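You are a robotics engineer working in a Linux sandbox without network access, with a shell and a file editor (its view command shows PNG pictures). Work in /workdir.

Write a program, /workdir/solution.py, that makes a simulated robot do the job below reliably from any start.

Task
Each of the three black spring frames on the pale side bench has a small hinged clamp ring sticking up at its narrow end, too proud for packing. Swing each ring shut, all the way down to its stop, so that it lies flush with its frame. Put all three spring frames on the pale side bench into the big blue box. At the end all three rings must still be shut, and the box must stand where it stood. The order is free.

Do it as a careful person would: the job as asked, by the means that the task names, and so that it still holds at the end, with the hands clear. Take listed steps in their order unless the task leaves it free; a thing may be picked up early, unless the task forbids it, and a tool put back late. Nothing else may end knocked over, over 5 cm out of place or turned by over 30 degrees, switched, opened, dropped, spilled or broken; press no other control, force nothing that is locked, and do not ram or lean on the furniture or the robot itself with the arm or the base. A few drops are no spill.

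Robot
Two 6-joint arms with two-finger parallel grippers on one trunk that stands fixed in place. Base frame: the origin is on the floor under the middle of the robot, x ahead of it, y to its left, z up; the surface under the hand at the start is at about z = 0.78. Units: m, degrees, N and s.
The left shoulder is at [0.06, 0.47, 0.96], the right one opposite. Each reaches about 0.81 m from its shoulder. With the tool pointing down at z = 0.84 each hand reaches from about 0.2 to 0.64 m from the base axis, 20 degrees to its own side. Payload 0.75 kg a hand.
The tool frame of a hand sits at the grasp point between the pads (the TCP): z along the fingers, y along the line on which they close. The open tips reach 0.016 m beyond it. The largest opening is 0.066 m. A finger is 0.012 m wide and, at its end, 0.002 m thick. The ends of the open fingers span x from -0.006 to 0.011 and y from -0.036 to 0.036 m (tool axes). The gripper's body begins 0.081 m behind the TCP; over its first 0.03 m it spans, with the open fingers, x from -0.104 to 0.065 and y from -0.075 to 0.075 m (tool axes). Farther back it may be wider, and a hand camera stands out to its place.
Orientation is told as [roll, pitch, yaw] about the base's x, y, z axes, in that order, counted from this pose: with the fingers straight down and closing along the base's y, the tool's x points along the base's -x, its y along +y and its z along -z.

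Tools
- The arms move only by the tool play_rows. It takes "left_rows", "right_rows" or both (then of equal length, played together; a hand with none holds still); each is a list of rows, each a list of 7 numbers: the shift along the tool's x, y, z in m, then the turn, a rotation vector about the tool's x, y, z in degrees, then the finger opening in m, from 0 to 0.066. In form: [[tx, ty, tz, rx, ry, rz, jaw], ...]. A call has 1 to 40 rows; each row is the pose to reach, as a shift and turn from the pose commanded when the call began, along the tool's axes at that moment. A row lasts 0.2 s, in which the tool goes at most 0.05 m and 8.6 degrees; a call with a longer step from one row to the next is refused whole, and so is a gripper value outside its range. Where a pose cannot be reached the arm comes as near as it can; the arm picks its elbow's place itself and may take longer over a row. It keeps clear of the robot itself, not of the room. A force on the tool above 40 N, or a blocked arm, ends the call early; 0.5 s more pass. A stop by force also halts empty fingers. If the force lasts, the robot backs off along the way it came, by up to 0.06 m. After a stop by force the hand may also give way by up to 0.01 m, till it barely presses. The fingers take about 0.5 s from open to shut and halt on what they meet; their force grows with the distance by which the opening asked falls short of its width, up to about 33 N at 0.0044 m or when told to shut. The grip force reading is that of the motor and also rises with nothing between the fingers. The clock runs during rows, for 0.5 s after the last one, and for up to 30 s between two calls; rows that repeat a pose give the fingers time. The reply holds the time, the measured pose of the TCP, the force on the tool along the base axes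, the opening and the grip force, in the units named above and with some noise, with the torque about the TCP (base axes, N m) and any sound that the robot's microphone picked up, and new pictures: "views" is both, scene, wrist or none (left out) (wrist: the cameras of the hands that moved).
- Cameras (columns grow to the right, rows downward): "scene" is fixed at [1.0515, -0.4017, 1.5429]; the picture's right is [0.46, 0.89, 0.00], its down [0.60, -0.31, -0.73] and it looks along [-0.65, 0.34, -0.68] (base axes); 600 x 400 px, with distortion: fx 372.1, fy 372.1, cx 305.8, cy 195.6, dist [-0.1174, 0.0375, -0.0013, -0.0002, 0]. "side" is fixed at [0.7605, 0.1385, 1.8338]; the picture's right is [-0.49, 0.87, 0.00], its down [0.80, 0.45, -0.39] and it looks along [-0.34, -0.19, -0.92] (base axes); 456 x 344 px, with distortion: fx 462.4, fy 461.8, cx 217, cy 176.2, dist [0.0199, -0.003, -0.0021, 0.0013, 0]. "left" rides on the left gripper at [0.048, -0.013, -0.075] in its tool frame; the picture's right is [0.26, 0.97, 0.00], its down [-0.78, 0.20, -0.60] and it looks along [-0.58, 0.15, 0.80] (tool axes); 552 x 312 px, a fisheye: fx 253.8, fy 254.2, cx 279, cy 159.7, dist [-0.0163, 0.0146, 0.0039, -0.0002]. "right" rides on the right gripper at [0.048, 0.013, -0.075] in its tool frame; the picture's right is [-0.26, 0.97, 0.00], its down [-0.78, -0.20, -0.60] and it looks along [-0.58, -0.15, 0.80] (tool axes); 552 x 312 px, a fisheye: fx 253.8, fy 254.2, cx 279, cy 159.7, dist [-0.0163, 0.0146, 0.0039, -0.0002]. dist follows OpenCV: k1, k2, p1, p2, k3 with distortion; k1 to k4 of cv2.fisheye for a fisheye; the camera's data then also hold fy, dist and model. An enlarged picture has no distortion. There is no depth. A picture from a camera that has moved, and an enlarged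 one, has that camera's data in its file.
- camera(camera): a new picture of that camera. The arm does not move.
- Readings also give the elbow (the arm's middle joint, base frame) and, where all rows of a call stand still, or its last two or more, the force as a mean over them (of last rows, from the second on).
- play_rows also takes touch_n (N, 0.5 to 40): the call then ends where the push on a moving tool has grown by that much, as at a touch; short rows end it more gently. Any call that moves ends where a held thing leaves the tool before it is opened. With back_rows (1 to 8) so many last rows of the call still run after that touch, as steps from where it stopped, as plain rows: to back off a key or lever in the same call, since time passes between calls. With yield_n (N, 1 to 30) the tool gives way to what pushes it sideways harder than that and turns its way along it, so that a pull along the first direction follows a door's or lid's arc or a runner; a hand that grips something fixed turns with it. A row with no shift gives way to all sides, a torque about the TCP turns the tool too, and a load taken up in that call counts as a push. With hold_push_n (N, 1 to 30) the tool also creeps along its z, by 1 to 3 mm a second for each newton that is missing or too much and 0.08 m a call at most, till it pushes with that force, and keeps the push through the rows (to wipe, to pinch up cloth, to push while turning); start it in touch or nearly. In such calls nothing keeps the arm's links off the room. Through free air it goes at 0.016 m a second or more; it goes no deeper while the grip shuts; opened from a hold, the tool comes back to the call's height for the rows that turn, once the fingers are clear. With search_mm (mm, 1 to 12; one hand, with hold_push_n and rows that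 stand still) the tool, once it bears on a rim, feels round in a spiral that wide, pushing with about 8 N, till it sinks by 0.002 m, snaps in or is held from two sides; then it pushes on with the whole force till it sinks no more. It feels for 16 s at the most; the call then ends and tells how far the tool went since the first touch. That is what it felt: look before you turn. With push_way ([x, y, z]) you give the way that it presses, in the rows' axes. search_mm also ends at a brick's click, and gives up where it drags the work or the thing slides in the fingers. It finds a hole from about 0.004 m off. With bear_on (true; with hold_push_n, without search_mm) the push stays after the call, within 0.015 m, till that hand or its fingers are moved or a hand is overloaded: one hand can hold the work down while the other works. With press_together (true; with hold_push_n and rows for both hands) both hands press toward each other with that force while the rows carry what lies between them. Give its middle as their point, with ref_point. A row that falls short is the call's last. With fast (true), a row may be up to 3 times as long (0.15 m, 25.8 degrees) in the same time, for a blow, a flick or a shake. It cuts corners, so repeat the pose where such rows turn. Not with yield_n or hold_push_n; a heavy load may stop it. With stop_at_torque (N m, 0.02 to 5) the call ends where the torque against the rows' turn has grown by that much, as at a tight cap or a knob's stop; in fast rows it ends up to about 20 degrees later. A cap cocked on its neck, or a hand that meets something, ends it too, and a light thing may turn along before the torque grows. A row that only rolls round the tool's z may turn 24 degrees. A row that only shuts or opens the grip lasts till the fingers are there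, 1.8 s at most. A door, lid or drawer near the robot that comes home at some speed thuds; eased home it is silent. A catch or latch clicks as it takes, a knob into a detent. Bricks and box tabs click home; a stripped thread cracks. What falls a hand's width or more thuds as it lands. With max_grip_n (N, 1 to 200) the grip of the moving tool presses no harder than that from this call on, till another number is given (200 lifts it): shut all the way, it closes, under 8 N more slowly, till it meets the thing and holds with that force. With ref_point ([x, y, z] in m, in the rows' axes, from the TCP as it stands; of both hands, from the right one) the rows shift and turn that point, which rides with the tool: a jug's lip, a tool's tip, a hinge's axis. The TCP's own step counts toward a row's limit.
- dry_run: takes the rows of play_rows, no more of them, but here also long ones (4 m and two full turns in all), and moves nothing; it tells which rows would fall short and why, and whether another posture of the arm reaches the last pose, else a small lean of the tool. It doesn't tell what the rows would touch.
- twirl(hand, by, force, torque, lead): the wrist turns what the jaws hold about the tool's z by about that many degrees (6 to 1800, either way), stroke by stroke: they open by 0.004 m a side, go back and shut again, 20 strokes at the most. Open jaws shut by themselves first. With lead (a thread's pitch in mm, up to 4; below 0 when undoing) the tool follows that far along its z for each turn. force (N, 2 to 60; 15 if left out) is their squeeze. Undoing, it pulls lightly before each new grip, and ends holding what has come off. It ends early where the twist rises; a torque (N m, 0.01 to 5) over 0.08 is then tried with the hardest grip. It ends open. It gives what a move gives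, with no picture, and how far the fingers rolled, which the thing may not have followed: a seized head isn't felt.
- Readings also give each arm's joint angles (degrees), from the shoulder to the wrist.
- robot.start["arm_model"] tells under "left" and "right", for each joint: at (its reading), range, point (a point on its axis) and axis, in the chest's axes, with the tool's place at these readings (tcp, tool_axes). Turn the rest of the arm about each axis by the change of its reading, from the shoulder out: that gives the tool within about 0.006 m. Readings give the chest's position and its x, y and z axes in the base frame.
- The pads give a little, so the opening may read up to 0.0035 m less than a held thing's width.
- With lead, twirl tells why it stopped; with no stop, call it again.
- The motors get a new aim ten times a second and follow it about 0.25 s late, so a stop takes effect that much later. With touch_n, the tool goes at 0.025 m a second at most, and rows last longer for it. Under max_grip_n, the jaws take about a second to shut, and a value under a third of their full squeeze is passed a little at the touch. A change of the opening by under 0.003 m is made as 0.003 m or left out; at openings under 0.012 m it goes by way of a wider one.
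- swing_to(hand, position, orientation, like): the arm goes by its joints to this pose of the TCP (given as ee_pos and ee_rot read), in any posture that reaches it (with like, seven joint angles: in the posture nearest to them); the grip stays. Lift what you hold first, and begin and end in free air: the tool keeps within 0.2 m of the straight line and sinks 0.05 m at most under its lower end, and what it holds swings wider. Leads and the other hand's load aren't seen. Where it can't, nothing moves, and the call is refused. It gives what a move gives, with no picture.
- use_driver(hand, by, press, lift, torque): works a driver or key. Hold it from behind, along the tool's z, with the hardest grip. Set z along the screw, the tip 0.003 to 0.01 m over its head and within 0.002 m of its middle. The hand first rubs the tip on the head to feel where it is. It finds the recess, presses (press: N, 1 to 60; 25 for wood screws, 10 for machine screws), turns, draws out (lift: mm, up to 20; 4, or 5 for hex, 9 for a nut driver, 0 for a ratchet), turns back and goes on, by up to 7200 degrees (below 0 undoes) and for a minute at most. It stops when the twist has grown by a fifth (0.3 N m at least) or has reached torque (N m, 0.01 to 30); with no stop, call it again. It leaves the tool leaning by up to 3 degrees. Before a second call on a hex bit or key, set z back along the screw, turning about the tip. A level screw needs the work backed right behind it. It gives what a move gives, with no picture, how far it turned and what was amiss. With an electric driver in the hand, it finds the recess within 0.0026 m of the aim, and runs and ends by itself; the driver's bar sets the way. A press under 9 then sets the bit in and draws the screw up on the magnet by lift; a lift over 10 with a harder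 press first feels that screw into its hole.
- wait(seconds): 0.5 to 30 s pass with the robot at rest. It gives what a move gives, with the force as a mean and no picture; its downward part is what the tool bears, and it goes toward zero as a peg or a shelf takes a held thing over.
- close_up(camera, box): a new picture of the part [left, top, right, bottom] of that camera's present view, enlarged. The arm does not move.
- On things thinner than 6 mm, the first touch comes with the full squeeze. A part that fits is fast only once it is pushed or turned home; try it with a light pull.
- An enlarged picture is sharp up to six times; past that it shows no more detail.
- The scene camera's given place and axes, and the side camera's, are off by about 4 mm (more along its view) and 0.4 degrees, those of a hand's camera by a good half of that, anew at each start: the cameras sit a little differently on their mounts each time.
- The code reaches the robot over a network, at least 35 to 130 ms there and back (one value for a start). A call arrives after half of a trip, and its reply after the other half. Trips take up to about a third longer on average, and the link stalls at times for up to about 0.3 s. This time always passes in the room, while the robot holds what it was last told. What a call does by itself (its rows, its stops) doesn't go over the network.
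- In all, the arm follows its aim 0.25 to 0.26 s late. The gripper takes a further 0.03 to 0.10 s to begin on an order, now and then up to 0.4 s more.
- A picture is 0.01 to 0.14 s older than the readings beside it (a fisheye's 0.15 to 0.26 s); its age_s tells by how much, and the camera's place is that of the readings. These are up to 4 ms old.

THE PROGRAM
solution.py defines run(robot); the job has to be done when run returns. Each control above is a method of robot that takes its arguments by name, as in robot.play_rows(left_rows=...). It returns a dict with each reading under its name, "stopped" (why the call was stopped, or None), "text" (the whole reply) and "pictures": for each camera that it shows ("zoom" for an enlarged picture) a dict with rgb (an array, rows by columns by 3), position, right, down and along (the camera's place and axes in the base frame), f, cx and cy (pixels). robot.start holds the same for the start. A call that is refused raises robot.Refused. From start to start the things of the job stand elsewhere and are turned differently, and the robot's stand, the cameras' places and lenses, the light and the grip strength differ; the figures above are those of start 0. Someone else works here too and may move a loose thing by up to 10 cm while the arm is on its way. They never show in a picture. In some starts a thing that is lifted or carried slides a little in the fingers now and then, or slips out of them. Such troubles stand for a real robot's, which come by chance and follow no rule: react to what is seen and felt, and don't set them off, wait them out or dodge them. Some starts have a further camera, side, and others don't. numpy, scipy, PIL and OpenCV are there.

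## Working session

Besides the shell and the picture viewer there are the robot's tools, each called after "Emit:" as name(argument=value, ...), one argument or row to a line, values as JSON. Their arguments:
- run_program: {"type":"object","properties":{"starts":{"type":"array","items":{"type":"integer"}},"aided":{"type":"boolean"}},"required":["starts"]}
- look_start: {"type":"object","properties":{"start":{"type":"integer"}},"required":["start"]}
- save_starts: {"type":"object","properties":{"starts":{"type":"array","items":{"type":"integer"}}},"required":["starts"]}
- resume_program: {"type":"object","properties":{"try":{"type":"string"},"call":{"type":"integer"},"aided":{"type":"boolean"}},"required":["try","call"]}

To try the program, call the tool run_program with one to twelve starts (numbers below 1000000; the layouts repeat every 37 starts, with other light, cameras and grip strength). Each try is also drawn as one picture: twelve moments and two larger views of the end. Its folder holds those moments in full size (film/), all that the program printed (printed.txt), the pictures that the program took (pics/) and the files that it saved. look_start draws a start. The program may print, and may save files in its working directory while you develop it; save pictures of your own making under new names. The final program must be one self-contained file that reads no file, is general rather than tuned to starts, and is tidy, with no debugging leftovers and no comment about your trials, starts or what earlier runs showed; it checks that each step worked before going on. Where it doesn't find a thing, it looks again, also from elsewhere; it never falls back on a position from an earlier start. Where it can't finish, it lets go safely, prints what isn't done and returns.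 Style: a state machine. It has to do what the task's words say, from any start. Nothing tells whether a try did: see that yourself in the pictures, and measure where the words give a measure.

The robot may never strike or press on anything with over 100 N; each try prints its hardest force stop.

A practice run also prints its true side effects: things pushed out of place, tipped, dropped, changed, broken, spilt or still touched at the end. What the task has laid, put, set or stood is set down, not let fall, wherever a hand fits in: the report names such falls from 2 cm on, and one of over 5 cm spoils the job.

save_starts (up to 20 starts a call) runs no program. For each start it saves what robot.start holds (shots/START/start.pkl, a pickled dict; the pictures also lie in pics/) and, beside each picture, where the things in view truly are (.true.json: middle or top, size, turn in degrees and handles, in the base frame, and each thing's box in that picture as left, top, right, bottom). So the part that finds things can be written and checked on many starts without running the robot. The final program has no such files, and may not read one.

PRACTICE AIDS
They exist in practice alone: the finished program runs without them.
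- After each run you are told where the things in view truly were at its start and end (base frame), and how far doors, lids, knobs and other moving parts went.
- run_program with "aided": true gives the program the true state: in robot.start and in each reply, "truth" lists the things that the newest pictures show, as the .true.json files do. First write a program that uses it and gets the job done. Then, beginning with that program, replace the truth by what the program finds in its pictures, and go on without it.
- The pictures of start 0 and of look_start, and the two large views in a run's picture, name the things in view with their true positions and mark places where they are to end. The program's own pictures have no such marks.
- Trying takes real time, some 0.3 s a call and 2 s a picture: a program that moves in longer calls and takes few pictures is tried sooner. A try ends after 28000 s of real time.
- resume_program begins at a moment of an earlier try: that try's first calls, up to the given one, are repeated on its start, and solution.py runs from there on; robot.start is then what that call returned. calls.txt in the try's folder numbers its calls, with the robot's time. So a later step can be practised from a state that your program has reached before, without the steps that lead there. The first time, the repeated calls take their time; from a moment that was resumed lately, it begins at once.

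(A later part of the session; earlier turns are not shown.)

```bash
cd /workdir && cat src/e_control.py src/f_room.py src/g_plan.py
```

```text
# ---------------------------------------------------------------- driving an arm

ROW_SHIFT, ROW_TURN, ROWS_PER_CALL = 0.046, 8.0, 40


def steps_between(a, b, shift, angle):
    distance, turned = gap(a, b)
    count = int(max(1, np.ceil(distance / shift), np.ceil(turned / angle)))
    return [blend(a, b, k / count) for k in range(1, count + 1)]


def stretched(joints):
    """Then friction alone can read as a force that stops the arm, above all while the shoulder lifts slowly."""
    return joints[2] < JOINT_LOW[2] + 3


class Arm:
    """Drives one arm along joint paths, leading each joint by as much as friction holds it back."""

    def __init__(self, robot, name, survey):
        self.robot, self.name, self.survey, self.reading = robot, name, survey, robot.start
        self.side = 1 if name == "left" else -1
        self.index = survey.enter(ARM_ERRORS)
        self.model = robot.start["arm_model"][name], np.array(robot.start["chest position"])
        self.as_read = Linkage(*self.model)
        self.command, self.jaw = self.read_tool, OPEN
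        self.held = None        # the pose of a held frame in the tool's axes
        self.mount = inverse(self.read_tool) @ View(robot.start["pictures"][name]).pose
        self.rest = self.as_read.solve(pose((0.3, self.as_read.shoulder[1], 1.16), TOOL_DOWN))
        self.way = np.ones(6, int)
        self.learnt = np.zeros((2, 6))

    def read(self, what):
        return self.reading[f"{self.name}_{what}"]

    @property
    def read_tool(self):
        return pose(self.read("ee_pos"), turn("xyz", self.read("ee_rot")) @ TOOL_DOWN)

    @property
    def joints(self):
        return self.as_read.solve(self.read_tool)

    @property
    def linkage(self):
        return Linkage(*self.model, self.survey.state[self.index[:6]])

    @property
    def tool(self):
        """Where the tool truly is, as far as the survey knows."""
        return self.linkage.tool(self.joints)

    def look(self):
        reply = self.robot.camera(camera=self.name)
        note("     T", reply.get("t"), true_things(reply))
        return HandView(reply["pictures"][self.name], self)

    def reach(self, joints):
        return np.linalg.norm(apply(self.as_read.tool(joints), (0, 0, -0.1))[:2] - self.as_read.shoulder[:2])

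    def lags(self, joints):
        """Where the joints come to rest beside their command, after falling and after rising in angle."""
        reach = self.reach(joints)
        friction = np.array([(0.2, 0.35 + 4.2 * reach, 0.85, 0.17, 0.25, 0.18),
                             (-0.15, 1.4 * reach - 0.46, -0.05, -0.19, -0.2, -0.16)])
        sag = np.array([(0, 2.0 * reach, 0.1, 0, 0, 0), (0, 0.8 * reach, 0.1, 0, 0, 0)])
        return friction + sag * (self.held is not None) + self.learnt

    def swing(self, joints):
        """Goes to these joints by an absolute command, so that the commanded pose is known afterwards."""
        self.command = self.as_read.tool(joints - self.lags(joints).mean(axis=0))
        angles = Rotation.from_matrix(self.command[:3, :3] @ TOOL_DOWN).as_euler("xyz", degrees=True)
        for _ in range(3):
            self.reading = self.robot.swing_to(hand=self.name, position=self.command[:3, 3].tolist(),
                                               orientation=angles.tolist(), like=list(self.read("joint angles")))
            if not self.reading["stopped"]:
                return
            note("SWINGSTOP", self.reading["t"], self.reading["stopped"])

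    def play(self, commands):
        """Sends these commanded poses as rows; tells why they were stopped, if they were."""
        for first in range(0, len(commands), ROWS_PER_CALL):
            batch = commands[first:first + ROWS_PER_CALL]
            moves = [inverse(self.command) @ command for command in batch]
            rows = [[*move[:3, 3].tolist(), *rotation_vector(move[:3, :3]).tolist(), self.jaw] for move in moves]
            self.reading = self.robot.play_rows(**{f"{self.name}_rows": rows})
            self.command = batch[-1]
            if reason := self.reading["stopped"]:
                note("STOP", self.reading["t"], reason, self.read("contact_force"), self.joints, self.way)
                self.swing(self.joints)
                return reason
        return None

    def leading(self, path):
        """The commands that take the joints along a path, and hold them at its end."""
        commands, turning_point = [self.command], self.joints
        for joints in path:
            moved = np.abs(joints - turning_point) > 0.1
            self.way = np.where(moved, joints > turning_point, self.way)
            turning_point = np.where(moved, joints, turning_point)
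            command = self.as_read.tool(joints - self.lags(joints)[self.way, range(6)])
            commands += steps_between(commands[-1], command, ROW_SHIFT, ROW_TURN)
        return commands[1:] + commands[-1:]

    def follow(self, path):
        """One row for each set of joints in the path; tells whether nothing but friction stopped them."""
        for _ in range(4):
            reason = self.play(self.leading(path))
            if not reason or "force" not in reason or self.joints[2] > LIFTING_LOW[2]:
                return not reason
            if self.miss(path[-1]) < 8 * MM:
                return True
            ahead = path[np.argmin(span(self.joints, path)):]
            path = ahead[(len(ahead) - 1) % 2::2]
        return False

    def miss(self, joints):
        return gap(self.read_tool, self.as_read.tool(joints))[0]

    def learn(self, joints):
        """Takes in by how much a move through free air has missed these joints."""
        note("   lag", self.name, int(self.held is not None), self.way, self.joints, self.joints - joints + self.learnt[self.way, range(6)], "miss", (self.read_tool - self.as_read.tool(joints))[:3, 3] / MM, self.read("contact_force"))
        self.learnt[self.way, range(6)] += 0.7 * np.clip(self.joints - joints, -1, 1)

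    def settle(self, joints, tolerance):
        """Works off what is left of the way to these joints, in free air."""
        for _ in range(3):
            self.learn(joints)
            if self.miss(joints) < tolerance or stretched(joints) or not self.follow(joints[None]):
                return

    def setting(self, place, least=-np.inf, most=np.inf):
        """The joints that put the held frame there, in a stretched arm with the shoulder's angle limited."""
        joints = self.linkage.solve(place @ inverse(self.held))
        if not stretched(joints):
            return joints
        return self.linkage.with_shoulder(joints, np.clip(joints[1], least, most), self.held[:3, 3])

    def grip(self, jaw):
        self.jaw = jaw
        self.play([self.command])

    def line(self, tools, step):
        """The joint path along straight lines from here through these tool poses."""
        corners = [self.tool, *tools]
        poses = [tool for a, b in zip(corners, corners[1:]) for tool in steps_between(a, b, step, 5)]
        return self.linkage.solve(np.array(poses))


# ---------------------------------------------------------------- keeping clear

def cuboid_edges(low, high, spacing):
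    corners = np.array(list(itertools.product(*zip(low, high))), float)
    edges = [polyline(corners[[i, i | bit]], spacing) for i in range(8) for bit in (1, 2, 4) if not i & bit]
    return np.unique(np.vstack(edges), axis=0)


def hand_shape():
    finger = np.array([[2, 35, 12, 5], [6, 37, 0, 6], [11, 39, -15, 7], [16, 42, -32, 8],
                       [21, 44, -50, 10], [18, 45, -66, 10]]) * MM
    fingers = np.vstack([finger * (x, y, 1, 1) for x in (-1, 1) for y in (-1, 1)])
    rail = spheres(cuboid_edges((-24, -71, -97), (24, 71, -79), 15), 5)
    housing = spheres(cuboid_edges((-99, -17, -130), (-62, 17, -87), 20), 7)
    others = np.array([[53, -14, -82, 12], [53, 14, -82, 12], [0, 0, -116, 27]]) * MM
    return np.vstack([fingers, rail, housing, others])


def link_shape(start, end, half_width, radius):
    return np.vstack([spheres(polyline([(0, y, start), (0, y, end)], 14), radius) for y in (-half_width, half_width)])


def coarse_frame():
    """A few large spheres: those that make the frame's outline from above, and all."""
    outline = np.vstack([spheres(np.c_[SPRINGS / MM, np.full(4, 35)], 23.5),
                         spheres(polyline([(-29, 14, 74), (29, 14, 74)], 20), 14),
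                         spheres([(0, 40, 74), (-25, -30, 66), (25, -30, 66), (-18, -64, 60), (18, -64, 60)], 10)])
    ends = [spheres(np.c_[SPRINGS / MM, np.full(4, z)], radius) for z, radius in ((9, 9), (22, 22), (58, 10))]
    return outline, np.vstack([outline, *ends])


HAND = hand_shape()
OUTLINE, LOAD = coarse_frame()
WRIST = link_shape(10, 62, 13, 17)
FOREARM = np.vstack([link_shape(0, -90, 10, 20), spheres(polyline([(0, 0, -110), (0, 0, -260)], 25), 32)])


def cuboid_distance(points, low, high):
    beyond = np.maximum(np.subtract(low, points), points - high)
    return np.linalg.norm(np.maximum(beyond, 0), axis=-1) + np.minimum(beyond.max(axis=-1), 0)


def wall_distance(points):
    """From points in the box's own axes to its walls."""
    sideways = np.maximum(cuboid_distance(points[..., :2], -BOX_OUTER, BOX_OUTER),
                          np.min(BOX_INNER - np.abs(points[..., :2]), axis=-1))
    over = points[..., 2] - BOX_RIM
    return np.hypot(np.maximum(sideways, 0), np.maximum(over, 0)) + np.minimum(np.maximum(sideways, over), 0)


FIELD_CELL, FIELD_LOW, FIELD_HIGH = 0.004, np.array([-0.14, -0.14, -0.06]), np.array([0.14, 0.14, 0.16])
SLAB = (-0.3, -0.61, 0.7), (0.185, 0.61, 0.838)
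POST = (-0.3, -0.08, 0.7), (0.08, 0.08, 1.9)
FAR = 0.2


def frame_field():
    axes = (np.arange(a, b + FIELD_CELL / 2, FIELD_CELL) for a, b in zip(FIELD_LOW, FIELD_HIGH))
    grid = np.stack(np.meshgrid(*axes, indexing="ij"), axis=-1)
    field = np.full(grid.shape[:3], FAR)
    for *centre, radius in LOAD:
        field = np.minimum(field, np.linalg.norm(grid - centre, axis=-1) - radius)
    return field


FIELD = frame_field()
FOOTPRINT = FIELD.min(axis=2)


def look_up(field, points):
    """Distances from a frame for points in its axes, in space or (with FOOTPRINT) seen from above."""
    cells = (points - FIELD_LOW)[..., :field.ndim] / FIELD_CELL
    near = np.all((cells > 0) & (cells < np.subtract(field.shape, 1)), axis=-1)
    distance = np.full(near.shape, FAR)
    distance[near] = map_coordinates(field, cells[near].T, order=1)
    return distance


def spacing(place, others):
    """The gaps, seen from above, between a frame and each of an array of others."""
    return np.min(look_up(FOOTPRINT, apply(inverse(place) @ others, OUTLINE[:, :3])) - OUTLINE[:, 3], axis=-1)


class Room:
    """What one arm has to keep clear of."""

    def __init__(self, arm, box, frames, width, low=JOINT_LOW):
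        self.linkage, self.side, self.width, self.low = arm.linkage, arm.side, width, low
        self.to_box = inverse(box)
        self.to_frames = [inverse(frame.place) for frame in frames]
        self.rings = [apply(frame.place, (0, 0.016, 0.095)) for frame in frames if not frame.shut]

    def distance(self, points):
        in_box = apply(self.to_box, points)
        x, y, z = np.moveaxis(points, -1, 0)
        beside_box = cuboid_distance(in_box[..., :2], -BOX_OUTER, BOX_OUTER)
        unexplored = np.maximum(np.maximum(0.58 - x, 0.1 - beside_box), z - 1.02)
        other_arm = np.maximum(self.side * y + 0.37, 1.1 - z)
        near = [wall_distance(in_box), cuboid_distance(points, *SLAB), cuboid_distance(points, *POST),
                self.width - np.abs(y), unexplored, other_arm]
        near += [look_up(FIELD, apply(to_frame, points)) for to_frame in self.to_frames]
        near += [np.linalg.norm(points - ring, axis=-1) - 0.018 for ring in self.rings]
        return np.min(near, axis=0)

    def spheres(self, joints, held=None):
        links, shapes = list(self.linkage.chain(joints)), [FOREARM, WRIST, HAND]
        if held is not None:
            links.append(links[-1] @ held)
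            shapes.append(LOAD)
        points = [apply(link, shape[:, :3]) for link, shape in zip(links, shapes)]
        return np.concatenate(points, axis=-2), np.vstack(shapes)[:, 3]

    def clearance(self, joints, held=None, floor=BENCH_Z):
        points, radii = self.spheres(joints, held)
        return np.min(np.minimum(self.distance(points), points[..., 2] - floor) - radii, axis=-1)

    def ease(self, tools):
        """For each pose of the tool the margin that is left, of room and of reach; below 0 if none."""
        joints = self.linkage.solve(tools)
        ok = slack(joints, self.low) > 0
        ease, joints = np.full(ok.shape, -1.0), joints[ok]
        reach = np.minimum(5 + 1.5 * slack(joints, self.low), 0.35 * joints[:, 2] - 3) * MM
        ease[ok] = np.minimum(self.clearance(joints), reach)
        return ease


# ---------------------------------------------------------------- finding a way

JOINT_LEVERS = np.array([8, 8, 6, 3, 3, 1.7]) * MM


def span(a, b):
    """About how far the hand moves between two sets of joints."""
    return np.linalg.norm((b - a) * JOINT_LEVERS, axis=-1)


def resampled(path, step):
    gone = np.cumsum(np.r_[0, span(path[:-1], path[1:]) + 1e-9])
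    marks = np.linspace(0, gone[-1], int(gone[-1] / step) + 3)
    return np.transpose([np.interp(marks, gone, column) for column in path.T])


def relax(room, path, held):
    """One step that shortens a path while pushing it off obstacles and keeping the load level."""
    gone = np.cumsum(np.r_[0, span(path[:-1], path[1:])])
    floor = BENCH_Z + np.minimum(0.6 * np.minimum(gone, gone[-1] - gone), 0.1)
    variants = path + np.vstack([np.zeros(6), 0.05 * np.eye(6)])[:, None]
    points, radii = room.spheres(variants, held)
    nearest = np.argsort(np.minimum(room.distance(points[0]), points[0, ..., 2] - floor[:, None]) - radii)[:, :10]
    points = np.take_along_axis(points, nearest[None, ..., None], axis=2)
    gaps = np.minimum(room.distance(points), points[..., 2] - floor[:, None]) - radii[nearest]
    strains = [0.006 * np.exp((0.015 - np.maximum(gaps, 0)) / 0.009) * (1 - np.minimum(gaps, 0) / 0.009),
               0.01 * np.maximum(np.maximum(STRETCHED_LOW + 3 - variants, variants - JOINT_HIGH + 2), 0)]
    if held is not None:
        strains.append(0.08 * (room.linkage.tool(variants) @ held)[..., :2, 2])
    strains = np.concatenate(strains, axis=-1)
    slopes = np.moveaxis(strains[1:] - strains[0], 0, 1) / 0.05
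    inner = len(path) - 2
    tension = np.kron(2.05 * np.eye(inner) - np.eye(inner, k=1) - np.eye(inner, k=-1), np.diag(JOINT_LEVERS ** 2))
    firmness = tension + block_diag(*(slopes @ np.swapaxes(slopes, 1, 2))[1:-1])
    pull = (slopes @ strains[0, ..., None])[1:-1, :, 0] - np.diff(path, 2, axis=0) * JOINT_LEVERS ** 2
    step = np.linalg.solve(firmness, pull.ravel()).reshape(-1, 6)
    step /= np.maximum(span(0, step) / 0.012, 1)[:, None]
    return resampled(path - np.pad(step, ((1, 1), (0, 0))), 0.014)


def find_way(room, start, goal, held):
    """Joints row by row along a roomy path, slower where it is tight; None if there is no path."""
    ends = np.array([start, goal])
    least = min(2 * MM, room.clearance(ends, held).min() - 2 * MM)
    lowest = room.spheres(ends, held)[0][..., 2].min(axis=1) - BENCH_Z
    drafts = []
    for level in (0.03, 0.07, 0.12, 0.17, 0.22, 0.28):
        out, back = (room.linkage.solve(pose(np.linspace((0, 0, 0), (0, 0, max(level - low, 0)), 5)) @ tool)
                     for tool, low in zip(room.linkage.tool(ends), lowest))
        corners = np.vstack([start, np.clip(np.vstack([out[1:], back[:0:-1]]), STRETCHED_LOW, JOINT_HIGH), goal])
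        draft = resampled(corners, 0.014)
        drafts.append((np.maximum(least - room.clearance(draft, held), 0).sum() + 0.02 * level, draft))
    for _, path in sorted(drafts, key=lambda entry: entry[0])[:3]:
        for _ in range(25):
            path = relax(room, path, held)
        path = resampled(path, 0.003)
        clearance = room.clearance(path, held)
        if clearance.min() > least:
            steps = np.clip(0.8 * clearance, *((0.009, 0.04) if held is None else (0.006, 0.028)))
            return paced(path, room.linkage.tool(path), steps)
    return None


def paced(path, tools, steps):
    """Those joints of a fine path between which the hand moves by these steps, and less near the ends."""
    moves = np.linalg.norm(np.diff(apply(tools, HAND[::8, :3]), axis=0), axis=-1).max(axis=1)
    gone = np.cumsum(np.r_[0, moves + 1e-9])
    steps = np.minimum(steps, 0.008 + 0.5 * np.minimum(gone, gone[-1] - gone))
    rows = np.cumsum(np.diff(gone, prepend=0) / steps)
    return path[np.searchsorted(rows, np.linspace(0, rows[-1], int(rows[-1]) + 2)[1:])]


# ---------------------------------------------------------------- choosing places and grasps

HOVER = 0.03
STACK = 0.069
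LEAST, ENOUGH, PLENTY = -3 * MM, 6 * MM, 12 * MM


def leaning(tilt, facing):
    """The tool's axes in a frame's: closing along the hinge, leaning toward the wide end by tilt."""
    return turn("x", tilt) @ turn("z", 90 * facing) @ TOOL_DOWN


def grasp(tilt, facing=1):
    """The tool in a frame's axes, across both rails, with the pads near enough the balance point to hold."""
    y, z = (-21, 70) if tilt > 20 else (-6.5, 77.5)
    return pose((0, y * MM, z * MM), leaning(tilt, facing))


GRASPS = np.array([grasp(tilt) for tilt in (0, 12, 22, 30, 36, 41, 46, 50, -15)] + [grasp(0, -1), grasp(-15, -1)])
RING_STANCES = [leaning(tilt, facing) for tilt in (0, 12, -12, 24) for facing in (1, -1)]
RING_EDGE = np.array([0, 36.5, 9.3]) * MM       # the far upper edge of the shut ring, from the pivot
RING_HOVER = 0.022
FINGERTIP = np.array([0, 0, 0.016])


def over_ring(stance, angles, height):
    """Tool poses, in a frame's axes, with the fingertips so high over the ring's edge at these angles."""
    edges = PIVOT + about(0, np.radians(angles)) @ RING_EDGE
    return pose(edges + (0, -2 * MM, height) - stance @ FINGERTIP, stance)


def grasp_ease(rooms, places, grasps=GRASPS):
    """Margins, by place, arm and grasp, for coming down to a frame from the hover."""
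    tools, eases = places[..., None, :, :] @ grasps, []
    for room in rooms:
        ease = room.ease(tools)
        free = ease > LEAST
        ease[free] = np.minimum(ease[free], room.ease(raised(tools[free], HOVER)))
        eases.append(np.minimum(ease, PLENTY))
    return np.stack(eases, axis=-2)


def ring_ease(rooms, places):
    """Margins, by place, arm and stance, for shutting a ring; upright stances are favoured."""
    key_poses = [(over_ring(stance, RING_UP, RING_HOVER), *over_ring(stance, (RING_UP, 0), -5 * MM))
                 for stance in RING_STANCES]
    tools = places[..., None, None, :, :] @ np.array(key_poses)
    ease = np.stack([room.ease(tools).min(axis=-1) for room in rooms], axis=-2)
    return np.minimum(ease, PLENTY - 0.5 * MM * np.arange(len(RING_STANCES)))


def best_of(ease):
    return ease.max(axis=(-2, -1))


def where_best(values):
    return np.unravel_index(np.argmax(values), values.shape)


def floor_places(rooms, box, boxed, grasps, rng):
    """Free poses on the box's floor, with their margins by place, arm and grasp."""
    x, y, yaw = np.meshgrid(np.arange(-126, 127, 6) * MM, np.arange(-54, 55, 6) * MM, np.arange(0, 360, 10))
    places = rng.permutation(upright(x.ravel(), y.ravel(), yaw.ravel(), BOX_FLOOR))
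    gaps = np.min(BOX_INNER - np.abs(apply(places, OUTLINE[:4, :3])[..., :2]), axis=(1, 2)) - OUTLINE[0, 3]
    places, gaps = box @ places[gaps > 0], gaps[gaps > 0]
    for frame in boxed:
        gaps = np.minimum(gaps, spacing(frame.place, places))
    places, gaps = places[gaps > LEAST], gaps[gaps > LEAST]
    ease = np.full((len(places), len(rooms), len(grasps)), -1.0)
    for first in range(0, len(places), 300):
        part = slice(first, first + 300)
        ease[part] = np.minimum(grasp_ease(rooms, places[part], grasps), gaps[part, None, None])
        if np.sum(best_of(ease) > ENOUGH) > 700:
            break
    kept = np.argsort(-best_of(ease))[:min(1600, np.sum(best_of(ease) > LEAST))]
    return places[kept], ease[kept]


def room_for_two_more(places, ease, stack_ease):
    """For each place the best margin left for a second frame on the floor and a third on either."""
    margins, best = np.zeros(len(places)), best_of(ease)
    tools = places @ GRASPS[ease.max(axis=1).argmax(axis=1)]
    for k, place in enumerate(places):
        others = np.flatnonzero(np.linalg.norm(places[:, :2, 3] - place[:2, 3], axis=1) > 0.11)
        margin = np.min([best[others], spacing(place, places[others]),
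                         np.maximum(stack_ease[others], stack_ease[k])], axis=0)
        top = np.argsort(-margin)[:8]
        hand = look_up(FIELD, apply(inverse(place) @ tools[others[top]], HAND[:, :3])) - HAND[:, 3]
        margins[k] = np.minimum(margin[top], hand.min(axis=1)).max(initial=-1.0)
    return margins


def box_places(rooms, box, boxed, later, rng, grasps=GRASPS):
    """Places in the box and their worth, by place, arm and grasp, with so many frames to come later.
    The arms' reach allows two frames on the floor; a third may have to stand on one, feet on caps."""
    places, ease = floor_places(rooms, box, boxed, grasps, rng)
    stacks = raised(np.reshape([frame.place for frame in boxed if frame.bare], (-1, 4, 4)), STACK)
    stack_ease = grasp_ease(rooms, stacks, grasps)
    if not later or not len(places):
        return np.concatenate([places, stacks]), np.concatenate([ease, np.minimum(stack_ease, 0.3 * stack_ease)])
    outlook = np.maximum(best_of(grasp_ease(rooms, raised(places, STACK))), stack_ease.max(initial=-1.0))
    if later > 1:
        outlook = room_for_two_more(places, ease, outlook)
    return places, 0.9 * np.minimum(ease, np.maximum(outlook, LEAST)[:, None, None]) + 0.1 * ease


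def bench_places(ground, box, others, near, rng, count=250):
    """Free poses with all feet on ground that is known to be bench, the nearer the likelier."""
    hull = ConvexHull(ground).equations
    x, y, yaw = rng.uniform((0.24, -0.5, 0), (0.52, 0.5, 360), (12000, 3)).T
    places = upright(x, y, yaw)
    springs = apply(places, OUTLINE[:4, :3])
    inside = np.max(springs[..., :2] @ hull[:, :2].T + hull[:, 2], axis=(1, 2)) < 0.003
    gaps = cuboid_distance(apply(inverse(box), springs)[..., :2], -BOX_OUTER, BOX_OUTER).min(axis=1) - OUTLINE[0, 3]
    for frame in others:
        gaps = np.minimum(gaps, spacing(frame.place, places))
    places = places[inside & (gaps > PLENTY)]
    distance = np.linalg.norm(places[:, :2, 3] - near[:2, 3], axis=1)
    return places[np.argsort((distance + 0.05) * rng.uniform(size=len(places)))[:count]]


def viewpoints(room, mount, aim, distance, marks):
    """Postures from which the hand's camera sees a point over the fingers, and the box hides fewest marks."""
    ray = mount[:3, :3] @ (0, -0.31, 0.95)
    yaw, lean, heading = np.radians([*itertools.product(range(0, 360, 15), (8, 25, 42), range(0, 360, 45))]).T
    axes = about(2, heading) @ about(1, lean) @ about(2, yaw - heading) @ TOOL_DOWN
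    axes = axes[(axes @ ray)[:, 2] < (-0.72 if distance < 0.35 else -0.55)]
    cameras = aim - distance * axes @ ray
    joints = room.linkage.solve(pose(cameras - axes @ mount[:3, 3], axes))
    joints, cameras = joints[slack(joints) > 0], cameras[slack(joints) > 0]
    sight_lines = np.linspace(marks, cameras[:, None], 30)
    hidden = np.any(wall_distance(apply(room.to_box, sight_lines)) < 0.003, axis=0).sum(axis=-1)
    roomy = room.clearance(joints) > 0.03
    return joints[roomy & (hidden <= hidden[roomy].min(initial=len(marks)))]
```

```bash
cd /workdir && cat src/h_job.py
```

```text
# ---------------------------------------------------------------- the job

FRAME_COUNT = 3
MOST_SETBACKS, MOST_TASKS, MOST_PRESSES = 10, 30, 4
SHUT_BELOW, OPEN_ABOVE = 5.0, 12.0
HELD_WIDTHS = 0.03, 0.064
BENCH_LOW, BENCH_HIGH = np.array([0.18, -0.62]), np.array([0.7, 0.6])
LOOKOUTS = [(0.33, 0.36), (0.33, -0.36), (0.33, 0.12), (0.33, -0.12),
            (0.5, 0.42), (0.5, -0.42), (0.24, 0.0), (0.26, 0.46), (0.26, -0.46)]


class Setback(Exception):
    """A step did not work; the state machine backs off and chooses anew."""


@dataclass
class Task:
    frame: Frame
    arm: Arm
    stance: np.ndarray = None       # the tool in the frame's axes
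    target: np.ndarray = None       # where the frame is to stand; None to shut its ring
    into_box: bool = False


class Packer:
    """The state machine. Each state is a method that returns the next one."""

    def __init__(self, robot):
        self.robot, self.rng, self.survey = robot, np.random.default_rng(0), Survey()
        self.arms = [Arm(robot, name, self.survey) for name in ("left", "right")]
        self.box, self.watched, self.frames = None, None, []
        self.ground = np.zeros((0, 2))      # points that are known to be bench
        self.task, self.tasks, self.setbacks = None, 0, 0

    @property
    def boxed(self):
        return [frame for frame in self.frames if frame.boxed]

    # -- moving

    def room(self, arm, without=None, low=JOINT_LOW):
        width = np.max(np.abs(self.ground[:, 1]) + 0.09, initial=0.6)
        return Room(arm, self.box.place, [frame for frame in self.frames if frame is not without], width, low)

    def rooms(self, without=None, low=JOINT_LOW):
        return [self.room(arm, without, low) for arm in self.arms]

    def way(self, arm, start, goal):
        room = self.room(arm, None if arm.held is None else self.task.frame)
        path = find_way(room, start, goal, arm.held)
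        if path is None:
            raise Setback("no free way")
        note("  way", arm.name, len(path), "rows, clear", room.clearance(path, arm.held).min() / MM, "elbow", path[:, 2].min())
        return path

    def drive(self, arm, path):
        if not arm.follow(path) or arm.miss(path[-1]) > 0.03:
            raise Setback("the arm was stopped on its way")

    def go(self, arm, joints):
        """Goes to these joints round all that is known, with the other arm at rest."""
        for other in self.arms:
            if other is not arm:
                self.park(other)
        self.drive(arm, self.way(arm, arm.joints, joints))

    def park(self, arm):
        if span(arm.joints, arm.rest) > 0.04:
            self.drive(arm, self.way(arm, arm.joints, arm.rest))

    def glide(self, arm, tools, step, tolerance=None):
        """Goes straight through these poses; with a tolerance, works off the rest in free air."""
        path = arm.line(tools, step)
        self.drive(arm, path)
        if tolerance:
            arm.settle(path[-1], tolerance)

    def arrival(self, height):
        """The held frame's pose so high over its target, tilted if it has slid and the hand lacks room."""
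        arm, target = self.task.arm, self.task.target
        slid = rotation_vector(target[:3, :3] @ (self.task.stance @ arm.held)[:3, :3] @ target[:3, :3].T) * (1, 1, 0)
        shares = np.linspace(0, 1, 6)
        places = np.array([nudged(target, np.r_[0, 0, 0, share * slid]) for share in shares])
        ease = self.room(arm, self.task.frame, STRETCHED_LOW).ease(places @ inverse(arm.held))
        return raised(places[np.argmax(np.minimum(ease, ENOUGH / 2) - shares * MM)], height)

    def way_to_target(self):
        arm = self.task.arm
        return self.way(arm, arm.joints, arm.setting(self.arrival(HOVER), most=arm.setting(self.arrival(0))[1] - 0.6))

    def sink(self, height):
        """Lowers the held frame to this height over its target; tells whether it went freely."""
        arm = self.task.arm
        joints = arm.setting(self.arrival(height), least=arm.joints[1] + 0.2)
        free = arm.follow(np.linspace(arm.joints, joints, int(arm.miss(joints) / 0.005) + 3)[1:])
        if free and height > 0 and arm.miss(joints) < 8 * MM:
            arm.learn(joints)
        return free

    # -- looking

    def fixed_view(self, camera):
        return View(self.robot.camera(camera=camera)["pictures"][camera])

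    def view_of(self, arm, aim, distance, near=None, marks=np.zeros((0, 3)), unlike=None):
        """A picture of a point, from the fitting posture nearest to the given joints; None if there is none."""
        postures = viewpoints(self.room(arm), arm.mount, aim, distance, marks)
        if unlike is not None:
            postures = postures[np.abs(postures[:, 5] - unlike[5]) > 70]
        if not len(postures):
            return None
        self.go(arm, postures[np.argmin(span(arm.joints if near is None else near, postures))])
        return arm.look()

    def inspect(self, arm, frame, near=None):
        """Measures a frame and its ring from near by, and from elsewhere if that fails."""
        for distance, unlike in ((0.23, False), (0.3, True)):
            view = self.view_of(arm, apply(frame.place, MIDDLE), distance, near, apply(frame.place, OUTLINE[:, :3]),
                                arm.joints if unlike else None)
            if view and (sighting := self.recognise(view, frame, sight_frame(view, frame.place, frame.ring))):
                frame.ring = sighting.ring
                frame.shut &= frame.ring < OPEN_ABOVE or frame.presses >= MOST_PRESSES
                return
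        raise Setback("the frame is not where it was")

    def glance(self, arm, frame):
        """Measures where a frame stands from where the hand is; tells whether it was seen."""
        view = arm.look()
        return bool(self.recognise(view, frame, fit_frame(view, frame.place, frame.ring, KNOWN_RING_FIT)))

    def recognise(self, view, frame, sighting):
        """Updates a frame from a sighting at its last place, or else from a search round there."""
        note("  sight", desc(sighting), "| was", desc(Sighting(frame.place, frame.ring)))
        middle = frame.place[:2, 3]
        for sighting in [sighting] if sighting.sure else sight_frames(view, middle - 0.13, middle + 0.13, 2, frame.z):
            if self.frame_at(sighting) in (None, frame) and frame.seen(view, sighting):
                note("   taken", desc(sighting), "surprise", self.survey.surprise, self.survey.state[view.index] * ([1] * 6 + [1000] * 3 + [1] * 3))
                return sighting
        return None

    def frame_at(self, sighting):
        return next((frame for frame in self.frames if gap(frame.place, sighting.place)[0] < 0.05), None)

    def measure_box(self, view):
        sighting = sight_box(view, self.box.place)
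        note("  box", desc(sighting), "| was", desc(Sighting(self.box.place, 0)), sighting.spread is not None and np.sqrt(np.diag(sighting.spread)) * np.repeat([1000, 1], 3))
        firm = sighting.support > 0.6 and np.all(np.diag(sighting.spread) < np.repeat([4 * MM, 1.0], 3) ** 2)
        return firm and self.box.seen(view, sighting)

    def box_shift(self):
        """How the box has moved since it was last watched by the fixed camera; None if it hasn't."""
        camera, place = self.watched
        view = self.fixed_view(camera)
        sighting = sight_box(view, place, STANDING_FIT[:6])
        if sighting.support < 0.4 and (guess := search_box(view)) is not None:
            turned = 180 * (abs(wrap(yaw_of(guess) - yaw_of(place))) > 90)
            sighting = sight_box(view, guess @ upright(0, 0, turned, 0), STANDING_FIT[:6])
        note("  box watch", desc(sighting), "| was", desc(Sighting(place, 0)))
        shift = upright(*sighting.place[:2, 3], yaw_of(sighting.place)) @ inverse(upright(*place[:2, 3], yaw_of(place)))
        corners = apply(place, np.c_[CORNERS * BOX_OUTER, np.zeros(5)])
        moved = sighting.support > 0.4 and np.linalg.norm(apply(shift, corners) - corners, axis=1).max() > 0.015
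        return shift if moved else None

    def holds(self, arm):
        return arm.jaw < OPEN and HELD_WIDTHS[0] < arm.read("gripper_width") < HELD_WIDTHS[1]

    def measure_hold(self):
        """Checks that the frame is in the hand, finds how it sits there, and tells where it is."""
        arm = self.task.arm
        if not self.holds(arm):
            raise Setback("nothing in the hand")
        view = arm.look()
        for pivoted in (0, 15, -15, 30, -30, 45, -45):
            guess = arm.tool @ pose(rotation=turn("y", pivoted)) @ arm.held
            sighting = fit_frame(view, guess, self.task.frame.ring, KNOWN_RING_FIT)
            note("  hold", pivoted, desc(sighting), "in hand", change_between(inverse(self.task.stance), inverse(arm.tool) @ sighting.place) * np.repeat([1000, 1], 3), arm.read("gripper_width") / MM)
            if sighting.sure:
                arm.held = inverse(arm.tool) @ sighting.place
                break
        return arm.tool @ arm.held

    # -- states: getting to know the bench

    def find_box(self):
        for arm in self.arms:
            arm.swing(arm.rest)
        for camera in ("scene", "side", "left", "right"):
            if camera in self.robot.start["pictures"]:
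                view = self.fixed_view(camera)
                guess = search_box(view)
                if guess is not None and (sighting := sight_box(view, guess, STANDING_FIT[:6])).support > 0.4:
                    self.box, self.watched = Thing(self.survey, sighting.place, ROUGH), (camera, sighting.place)
                    return self.find_frames
        raise Setback("the box is not in sight")

    def find_frames(self):
        """Looks the bench over, spot by spot, till all frames are known."""
        last_seen = [self.task.arm.tool[:2, 3]] if self.task else []
        self.task = None
        for spot in np.array(last_seen + LOOKOUTS):
            if len(self.frames) >= FRAME_COUNT:
                break
            arm = self.arms[int(spot[1] < 0)]
            view = self.view_of(arm, np.r_[spot, BENCH_Z], 0.42, np.r_[arm.side * -15, arm.rest[1:]])
            low, high = np.maximum(BENCH_LOW, spot - 0.3), np.minimum(BENCH_HIGH, spot + 0.3)
            for sighting in sight_frames(view, low, high, FRAME_COUNT) if view else ():
                note("  found", desc(sighting))
                frame = self.frame_at(sighting) or Frame(self.survey, sighting.place)
                if frame.seen(view, sighting) and frame not in self.frames:
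                    self.frames.append(frame)
        if len(self.boxed) == len(self.frames) < FRAME_COUNT:
            raise Setback("a frame is not to be found")
        return self.choose if len(self.ground) else self.calibrate

    def calibrate(self):
        """Each hand sees a frame with its wrist turned several ways, and then the box."""
        for arm in self.arms:
            frame = min(self.frames, key=lambda frame: abs(frame.place[1, 3] - 0.25 * arm.side))
            self.task = Task(frame, arm)
            for forearm, wrist in ((30, -110), (0, 0), (-30, 110)):
                self.inspect(arm, frame, np.r_[arm.joints[:3], forearm, arm.joints[4], wrist])
            for distance in (0.55, 0.42):
                view = self.view_of(arm, apply(self.box.place, (0, 0, 0.1)), distance, np.r_[arm.joints[:3], 0, 80, 0])
                if view:
                    self.measure_box(view)
        self.ground = apply(self.box.place, np.c_[CORNERS * BOX_BASE, np.zeros(5)])[:, :2]
        return self.choose

    # -- states: choosing

    def choose(self):
        self.task, self.tasks = None, self.tasks + 1
        waiting = [frame for frame in self.frames if not frame.boxed]
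        if not waiting and len(self.frames) < FRAME_COUNT:
            return self.find_frames
        if not waiting or self.tasks > MOST_TASKS:
            return self.finish
        self.ground = np.vstack([self.ground, *(apply(frame.place, OUTLINE[:4, :3])[:, :2] for frame in waiting)])
        open_rings = [frame for frame in waiting if not frame.shut]
        self.task = self.plan_ring(open_rings) if open_rings else self.plan_packing(waiting)
        if self.task is None:
            raise Setback("no frame can be reached")
        note("TASK", self.task.arm.name, desc(Sighting(self.task.frame.place, self.task.frame.ring)), "tilt", tilt_of(self.task.stance[:3, :3] @ TOOL_DOWN), None if self.task.target is None else desc(Sighting(self.task.target, 0)), self.task.into_box)
        return self.approach

    def plan_ring(self, frames):
        ease = np.array([ring_ease(self.rooms(frame), frame.place) for frame in frames])
        distance = [[gap(frame.place, arm.tool)[0] for arm in self.arms] for frame in frames]
        k, hand, stance = where_best(ease - 0.004 * np.array(distance)[..., None])
        note("ring ease", ease.max(axis=2).ravel() / MM)
        if ease[k, hand, stance] > ENOUGH / 2:
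            return Task(frames[k], self.arms[hand], over_ring(RING_STANCES[stance], RING_UP, RING_HOVER))
        return self.plan_shift(frames, lambda frame, places: best_of(ring_ease(self.rooms(frame), places)))

    def plan_packing(self, frames):
        later = FRAME_COUNT - 1 - len(self.boxed)
        places, worth = box_places(self.rooms(low=STRETCHED_LOW), self.box.place, self.boxed, later, self.rng)
        if worth.max(initial=-1.0) <= LEAST:
            return None
        fitting = worth >= min(worth.max() - 0.1 * abs(worth.max()), 9 * MM)
        ease = np.array([grasp_ease(self.rooms(frame, LIFTING_LOW), frame.place) for frame in frames])
        direct = np.where(fitting & (ease[:, None] > ENOUGH), worth + 0.1 * ease[:, None], -1.0)
        note("packing", len(places), worth.max() / MM, direct.max() / MM, fitting.sum(axis=0).ravel())
        if direct.max() > LEAST:
            k, place, hand, hold = where_best(direct)
            return Task(frames[k], self.arms[hand], GRASPS[hold], places[place], True)
        return self.plan_shift(frames, lambda frame, spots: best_of(
            np.where(fitting.any(axis=0), grasp_ease(self.rooms(frame, LIFTING_LOW), spots), -1.0)))

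    def plan_shift(self, frames, suitability):
        """A move on the bench that brings one of these frames where the next step suits it."""
        best, task = 0.0, None
        for frame in frames:
            others = [other for other in self.frames if other is not frame]
            places = bench_places(self.ground, self.box.place, others, frame.place, self.rng)
            suits = suitability(frame, places)
            places, suits = places[suits > 0], suits[suits > 0]
            lifting = np.maximum(grasp_ease(self.rooms(frame, LIFTING_LOW), frame.place),
                                 0.2 * grasp_ease(self.rooms(frame), frame.place))
            ease = np.minimum(grasp_ease(self.rooms(frame, LIFTING_LOW), places), lifting)
            way = np.linalg.norm(places[:, :2, 3] - frame.place[:2, 3], axis=1)
            worth = np.minimum(ease, suits[:, None, None]) / (1 + 2 * way[:, None, None])
            if worth.max(initial=0.0) > best:
                place, hand, hold = where_best(worth)
                best, task = worth.max(), Task(frame, self.arms[hand], GRASPS[hold], places[place])
        return task

    # -- states: working on a frame

    def approach(self):
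        """Sees the frame from near by, and again from just above it."""
        frame, arm = self.task.frame, self.task.arm
        hover = self.task.stance if self.task.target is None else raised(self.task.stance, 1.5 * HOVER)
        planned = frame.place
        self.inspect(arm, frame, arm.linkage.solve(frame.place @ hover))
        if gap(planned, frame.place)[0] > 0.012 or self.task.into_box and not frame.shut:
            return self.choose
        joints = arm.linkage.solve(frame.place @ hover)
        self.go(arm, joints)
        arm.learn(joints)
        if not self.glance(arm, frame):
            self.inspect(arm, frame)
            self.go(arm, arm.linkage.solve(frame.place @ hover))
        if gap(planned, frame.place)[0] > 0.015:
            return self.choose
        return self.shut_ring if self.task.target is None else self.take

    def shut_ring(self):
        """Sets the shut fingertips on the ring's top and leads it round, down onto its stop."""
        frame, arm, stance = self.task.frame, self.task.arm, self.task.stance[:3, :3]
        start = frame.ring if 25 < frame.ring < RING_UP else RING_UP
        depth = 2 * MM + 0.016 * arm.reach(arm.joints)      # a stretched arm is softer
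        arm.grip(0.0)
        self.glide(arm, [frame.place @ over_ring(stance, start, 0.008)], 0.008, 2 * MM)
        arc = frame.place @ over_ring(stance, np.linspace(start, 0, 16), -depth)
        arm.follow(arm.line([*arc, raised(arc[-1], -3 * MM)], 0.004))
        tip = apply(inverse(frame.place) @ arm.tool, FINGERTIP) - PIVOT - RING_EDGE
        note("  pressed", tip / MM, "depth", depth / MM, arm.read("contact_force"))
        self.glide(arm, [raised(arm.tool, 0.045)], 0.012)
        arm.grip(OPEN)
        self.survey.loosen(frame.index, ROUGH)
        pressed_at, frame.ring, frame.presses = frame.place, 0.0, frame.presses + 1
        self.inspect(arm, frame)
        felt_shut = abs(tip[2]) < 5 * MM and gap(pressed_at, frame.place)[0] < 0.012
        seen_shut = frame.ring < SHUT_BELOW
        frame.shut = (felt_shut and seen_shut) if frame.presses == 1 else seen_shut or frame.presses >= MOST_PRESSES
        return self.choose

    def take(self):
        frame, arm, stance = self.task.frame, self.task.arm, self.task.stance
        planned = frame.place
        self.glide(arm, [raised(planned @ stance, 0.024)], 0.008, 2 * MM)
        self.glide(arm, [planned @ stance], 0.006)
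        self.survey.loosen(frame.index, ROUGH / 5)
        if not self.glance(arm, frame) or gap(arm.tool, frame.place @ stance)[0] > 6 * MM:
            raise Setback("the fingers did not get round the frame")
        note("  at grasp", (inverse(frame.place) @ arm.tool)[:3, 3] / MM)
        arm.grip(0.0)
        if not self.holds(arm):
            raise Setback("nothing in the hand")
        arm.held = inverse(stance)
        self.glide(arm, [raised(arm.tool, HOVER)], 0.01)
        self.measure_hold()
        return self.carry if self.task.into_box else self.lower

    def carry(self):
        """Takes the frame as far as it stays higher than the box's rim, and checks hold and box there."""
        arm, path = self.task.arm, self.way_to_target()
        lowest = apply(arm.linkage.tool(path) @ arm.held, LOAD[:, :3])[..., 2].min(axis=1)
        gate = np.flatnonzero(lowest > BENCH_Z + BOX_RIM + 0.015).max(initial=0)
        self.drive(arm, path[:gate + 1])
        arm.learn(path[gate])
        self.measure_hold()
        if (shift := self.box_shift()) is None:
            return self.lower
        self.watched = self.watched[0], shift @ self.watched[1]
        for thing in (self.box, *self.boxed):
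            thing.moved_to(shift @ thing.place)
        raise Setback("the box has been moved")

    def lower(self):
        arm, target, path = self.task.arm, self.task.target, self.way_to_target()
        self.drive(arm, path)
        arm.learn(path[-1])
        self.measure_hold()
        self.sink(0.012)
        for depth in (0.005, 0.012):
            self.sink(-depth)
            place = self.measure_hold()
            note("  down", change_between(target, place) * np.repeat([1000, 1], 3), arm.read("contact_force"))
            if place[2, 3] < target[2, 3] + 3 * MM and tilt_of(place) < 3:
                break
        if place[2, 3] > target[2, 3] + (0.03 if self.task.into_box else 0.012):
            raise Setback("the frame does not come down")
        return self.release

    def release(self):
        frame, arm, target = self.task.frame, self.task.arm, self.task.target
        place = arm.tool @ arm.held
        arm.grip(OPEN)
        arm.held = None
        frame.moved_to(upright(*place[:2, 3], yaw_of(place), target[2, 3]))
        if self.task.into_box:
            self.count_in(frame)
        self.glance(arm, frame)
        clear = arm.line([raised(arm.tool, HOVER)], 0.01)
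        self.drive(arm, np.vstack([clear, self.way(arm, clear[-1], arm.rest)]) if self.task.into_box else clear)
        return self.choose

    def count_in(self, frame):
        for other in self.boxed:
            other.bare &= gap(other.place, raised(frame.place, -STACK))[0] > 0.05
        frame.boxed, frame.bare = True, frame.z < BENCH_Z + STACK

    # -- states: after a setback, and at the end

    def recover(self):
        """A held frame goes back where it came from; else the hand backs off and the frame is sought anew."""
        self.setbacks += 1
        if self.setbacks > MOST_SETBACKS:
            return self.finish
        if self.task is None:
            return self.find_frames if self.box else self.find_box
        frame, arm = self.task.frame, self.task.arm
        if arm.held is not None and self.holds(arm):
            self.task.target, self.task.into_box = frame.place, False
            return self.lower
        if arm.held is not None:
            fell_at = arm.tool @ arm.held
            if np.all(np.abs(apply(inverse(self.box.place) @ fell_at, MIDDLE)[:2]) < BOX_INNER):
                frame.moved_to(upright(*fell_at[:2, 3], yaw_of(fell_at), BENCH_Z + BOX_FLOOR))
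                frame.boxed = True
        if frame in self.frames and not frame.boxed:
            self.frames.remove(frame)
        self.back_off(arm)
        return self.find_frames

    def back_off(self, arm):
        arm.grip(OPEN)
        arm.held = None
        if arm.tool[2, 3] < BENCH_Z + 0.16:
            arm.follow(arm.line([raised(arm.tool, 0.035)], 0.012))

    def finish(self):
        """Lets go of whatever is still held as low as it gets, parks the arms and tells what is not done."""
        for arm in self.arms:
            with suppress(Setback, self.robot.Refused):
                if arm.held is not None:
                    height = (arm.tool @ arm.held)[2, 3] - BENCH_Z
                    for _ in range(int(height / 0.015) + 1):
                        path = arm.line([raised(arm.tool, -0.015)], 0.005)
                        if not arm.follow(path) or arm.miss(path[-1]) > 0.009:
                            break
                if arm.jaw < OPEN:
                    self.back_off(arm)
                if self.box:
                    self.park(arm)
        shut = sum(frame.shut and frame.ring < OPEN_ABOVE for frame in self.frames)
        undone = [f"{FRAME_COUNT - count} {what}" for count, what in
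                  ((shut, "ring(s) not seen shut"), (len(self.boxed), "frame(s) not in the box")) if count < FRAME_COUNT]
        if self.box and self.box_shift() is not None:
            undone.append("the box is out of place")
        print("Not done: " + "; ".join(undone) if undone else "Done: all rings are shut and all frames are in the box.")
        return None


def run(robot):
    packer = Packer(robot)
    state = packer.find_box
    while state:
        note("STATE", state.__name__, max(arm.reading["t"] for arm in packer.arms), clock())
        try:
            state = state()
        except (Setback, robot.Refused) as setback:
            print("Setback:", setback)
            note("SETBACK", setback)
            state = None if state == packer.finish else packer.recover
```

```bash
cd /workdir && ls runs | tail -8 && cat lg.sh && grep -n "at grasp\|hold \|TASK\|STOP\|SETBACK\|STATE take\|STATE lower\|STATE carry\|STATE release" runs/020*/log.txt | cut -c1-220 | head -80
```

```text
015_start5
016_start5
017_start5
018_start1
018_start3
018_start5
019_start5
020_start22
#!/bin/bash
# short view of a run's log
for d in "$@"; do echo "== $d"; grep "TASK\|STOP\|SETBACK\|down\|pressed\|VARIANT\|at grasp\|hold\|packing\|STATE finish\|STATE recover" $d/log.txt | sed 's/ring [-0-9.]* sup 0.00 vis 0.00//g; s/tilt 0.0  //g; s/the force on the tool passed its limit//; s/(the readings are from after the stop); the commanded pose is now the measured one//; s/ring -[0-9.]* //' | cut -c1-${W:-170}; done
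55:TASK right (345.7 -48.4 780.0) yaw -15.0 tilt 0.0 ring 85.0 sup 0.00 vis 0.00 tilt 0.0 None False
75:TASK right (357.0 -285.0 780.0) yaw 108.1 tilt 0.0 ring 85.0 sup 0.00 vis 0.00 tilt 0.0 None False
95:TASK right (364.1 -282.5 780.0) yaw 108.2 tilt 0.0 ring 28.3 sup 0.00 vis 0.00 tilt 0.0 None False
115:TASK left (307.6 232.0 780.0) yaw -2.1 tilt 0.0 ring 84.4 sup 0.00 vis 0.00 tilt 0.0 None False
136:TASK right (355.3 -38.5 780.0) yaw -15.2 tilt 0.0 ring 50.0 sup 0.00 vis 0.00 tilt 12.0 None False
168:STATE take 213.8 wall 293 cpu 43 at 21:39:58
173:  at grasp [-0.29 -5.18 77.87]
175:  hold 0 (309.7 227.6 811.4) yaw -2.4 tilt 0.4 ring -0.4 sup 0.89 vis 0.74 in hand [-0.31 -0.46 -0.56 -0.07 -0.16 -0.15] 56.4
176:STATE lower 221.2 wall 306 cpu 44 at 21:40:11
177:STOP 227.0 stopped in row 9 (left hand): the held thing left the tool; the commanded pose is now the measured one [0.0, 0.8, -2.1] [ -38.06    3.21  118.64  -16.1    48.53 -113.59] [1 1 0 0 0 1]
178:SETBACK the arm was stopped on its way
224:STATE take 316.2 wall 1191 cpu 76 at 21:54:56
231:  at grasp [-0.89 -3.26 81.05]
233:  hold 0 (355.3 -33.2 812.8) yaw -15.6 tilt 0.0 ring -0.5 sup 0.90 vis 0.81 in hand [-1.87 -0.65  1.93  0.15 -0.13 -0.26] 57.9
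234:STATE lower 325.7 wall 1265 cpu 77 at 21:56:10
238:  hold 0 (366.4 -41.6 795.2) yaw -22.8 tilt 0.6 ring -0.5 sup 0.91 vis 0.84 in hand [-1.77 -0.45  1.86  0.1  -0.08 -0.24] 57.9
239:STOP 341.9 stopped in row 4 (left hand): the held thing left the tool; the commanded pose is now the measured one [-9.4, 12.6, -4.8] [ -56.41   50.41   47.3   -11.64   68.31 -120.23] [0 0 1 1 0 0]
240:SETBACK nothing in the hand
282:TASK right (380.7 -59.7 780.0) yaw -28.7 tilt 0.0 ring 85.0 sup 0.00 vis 0.00 tilt 12.0 None False
314:STATE take 488.7 wall 3515 cpu 134 at 22:33:41
319:SETBACK the fingers did not get round the frame
333:TASK left (324.3 184.7 780.0) yaw 168.7 tilt 0.0 ring 85.0 sup 0.00 vis 0.00 tilt 0.0 None False
341:SETBACK the frame is not where it was
351:TASK left (324.4 185.4 780.0) yaw 168.7 tilt 0.0 ring 85.0 sup 0.00 vis 0.00 tilt 0.0 None False
359:SETBACK the frame is not where it was
369:TASK left (324.6 185.5 780.0) yaw 168.7 tilt 0.0 ring 85.0 sup 0.00 vis 0.00 tilt 0.0 None False
377:SETBACK the frame is not where it was
387:TASK left (324.5 185.7 780.0) yaw 169.0 tilt 0.0 ring 85.0 sup 0.00 vis 0.00 tilt 0.0 None False
395:SETBACK the frame is not where it was
405:TASK left (324.3 185.4 780.0) yaw 168.8 tilt 0.0 ring 85.0 sup 0.00 vis 0.00 tilt 0.0 None False
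413:SETBACK the frame is not where it was
423:TASK left (324.2 185.7 780.0) yaw 168.8 tilt 0.0 ring 85.0 sup 0.00 vis 0.00 tilt 0.0 None False
431:SETBACK the frame is not where it was
441:TASK left (324.5 185.5 780.0) yaw 168.8 tilt 0.0 ring 85.0 sup 0.00 vis 0.00 tilt 0.0 None False
449:SETBACK the frame is not where it was
459:TASK left (324.7 185.6 780.0) yaw 168.9 tilt 0.0 ring 85.0 sup 0.00 vis 0.00 tilt 0.0 None False
467:SETBACK the frame is not where it was
```

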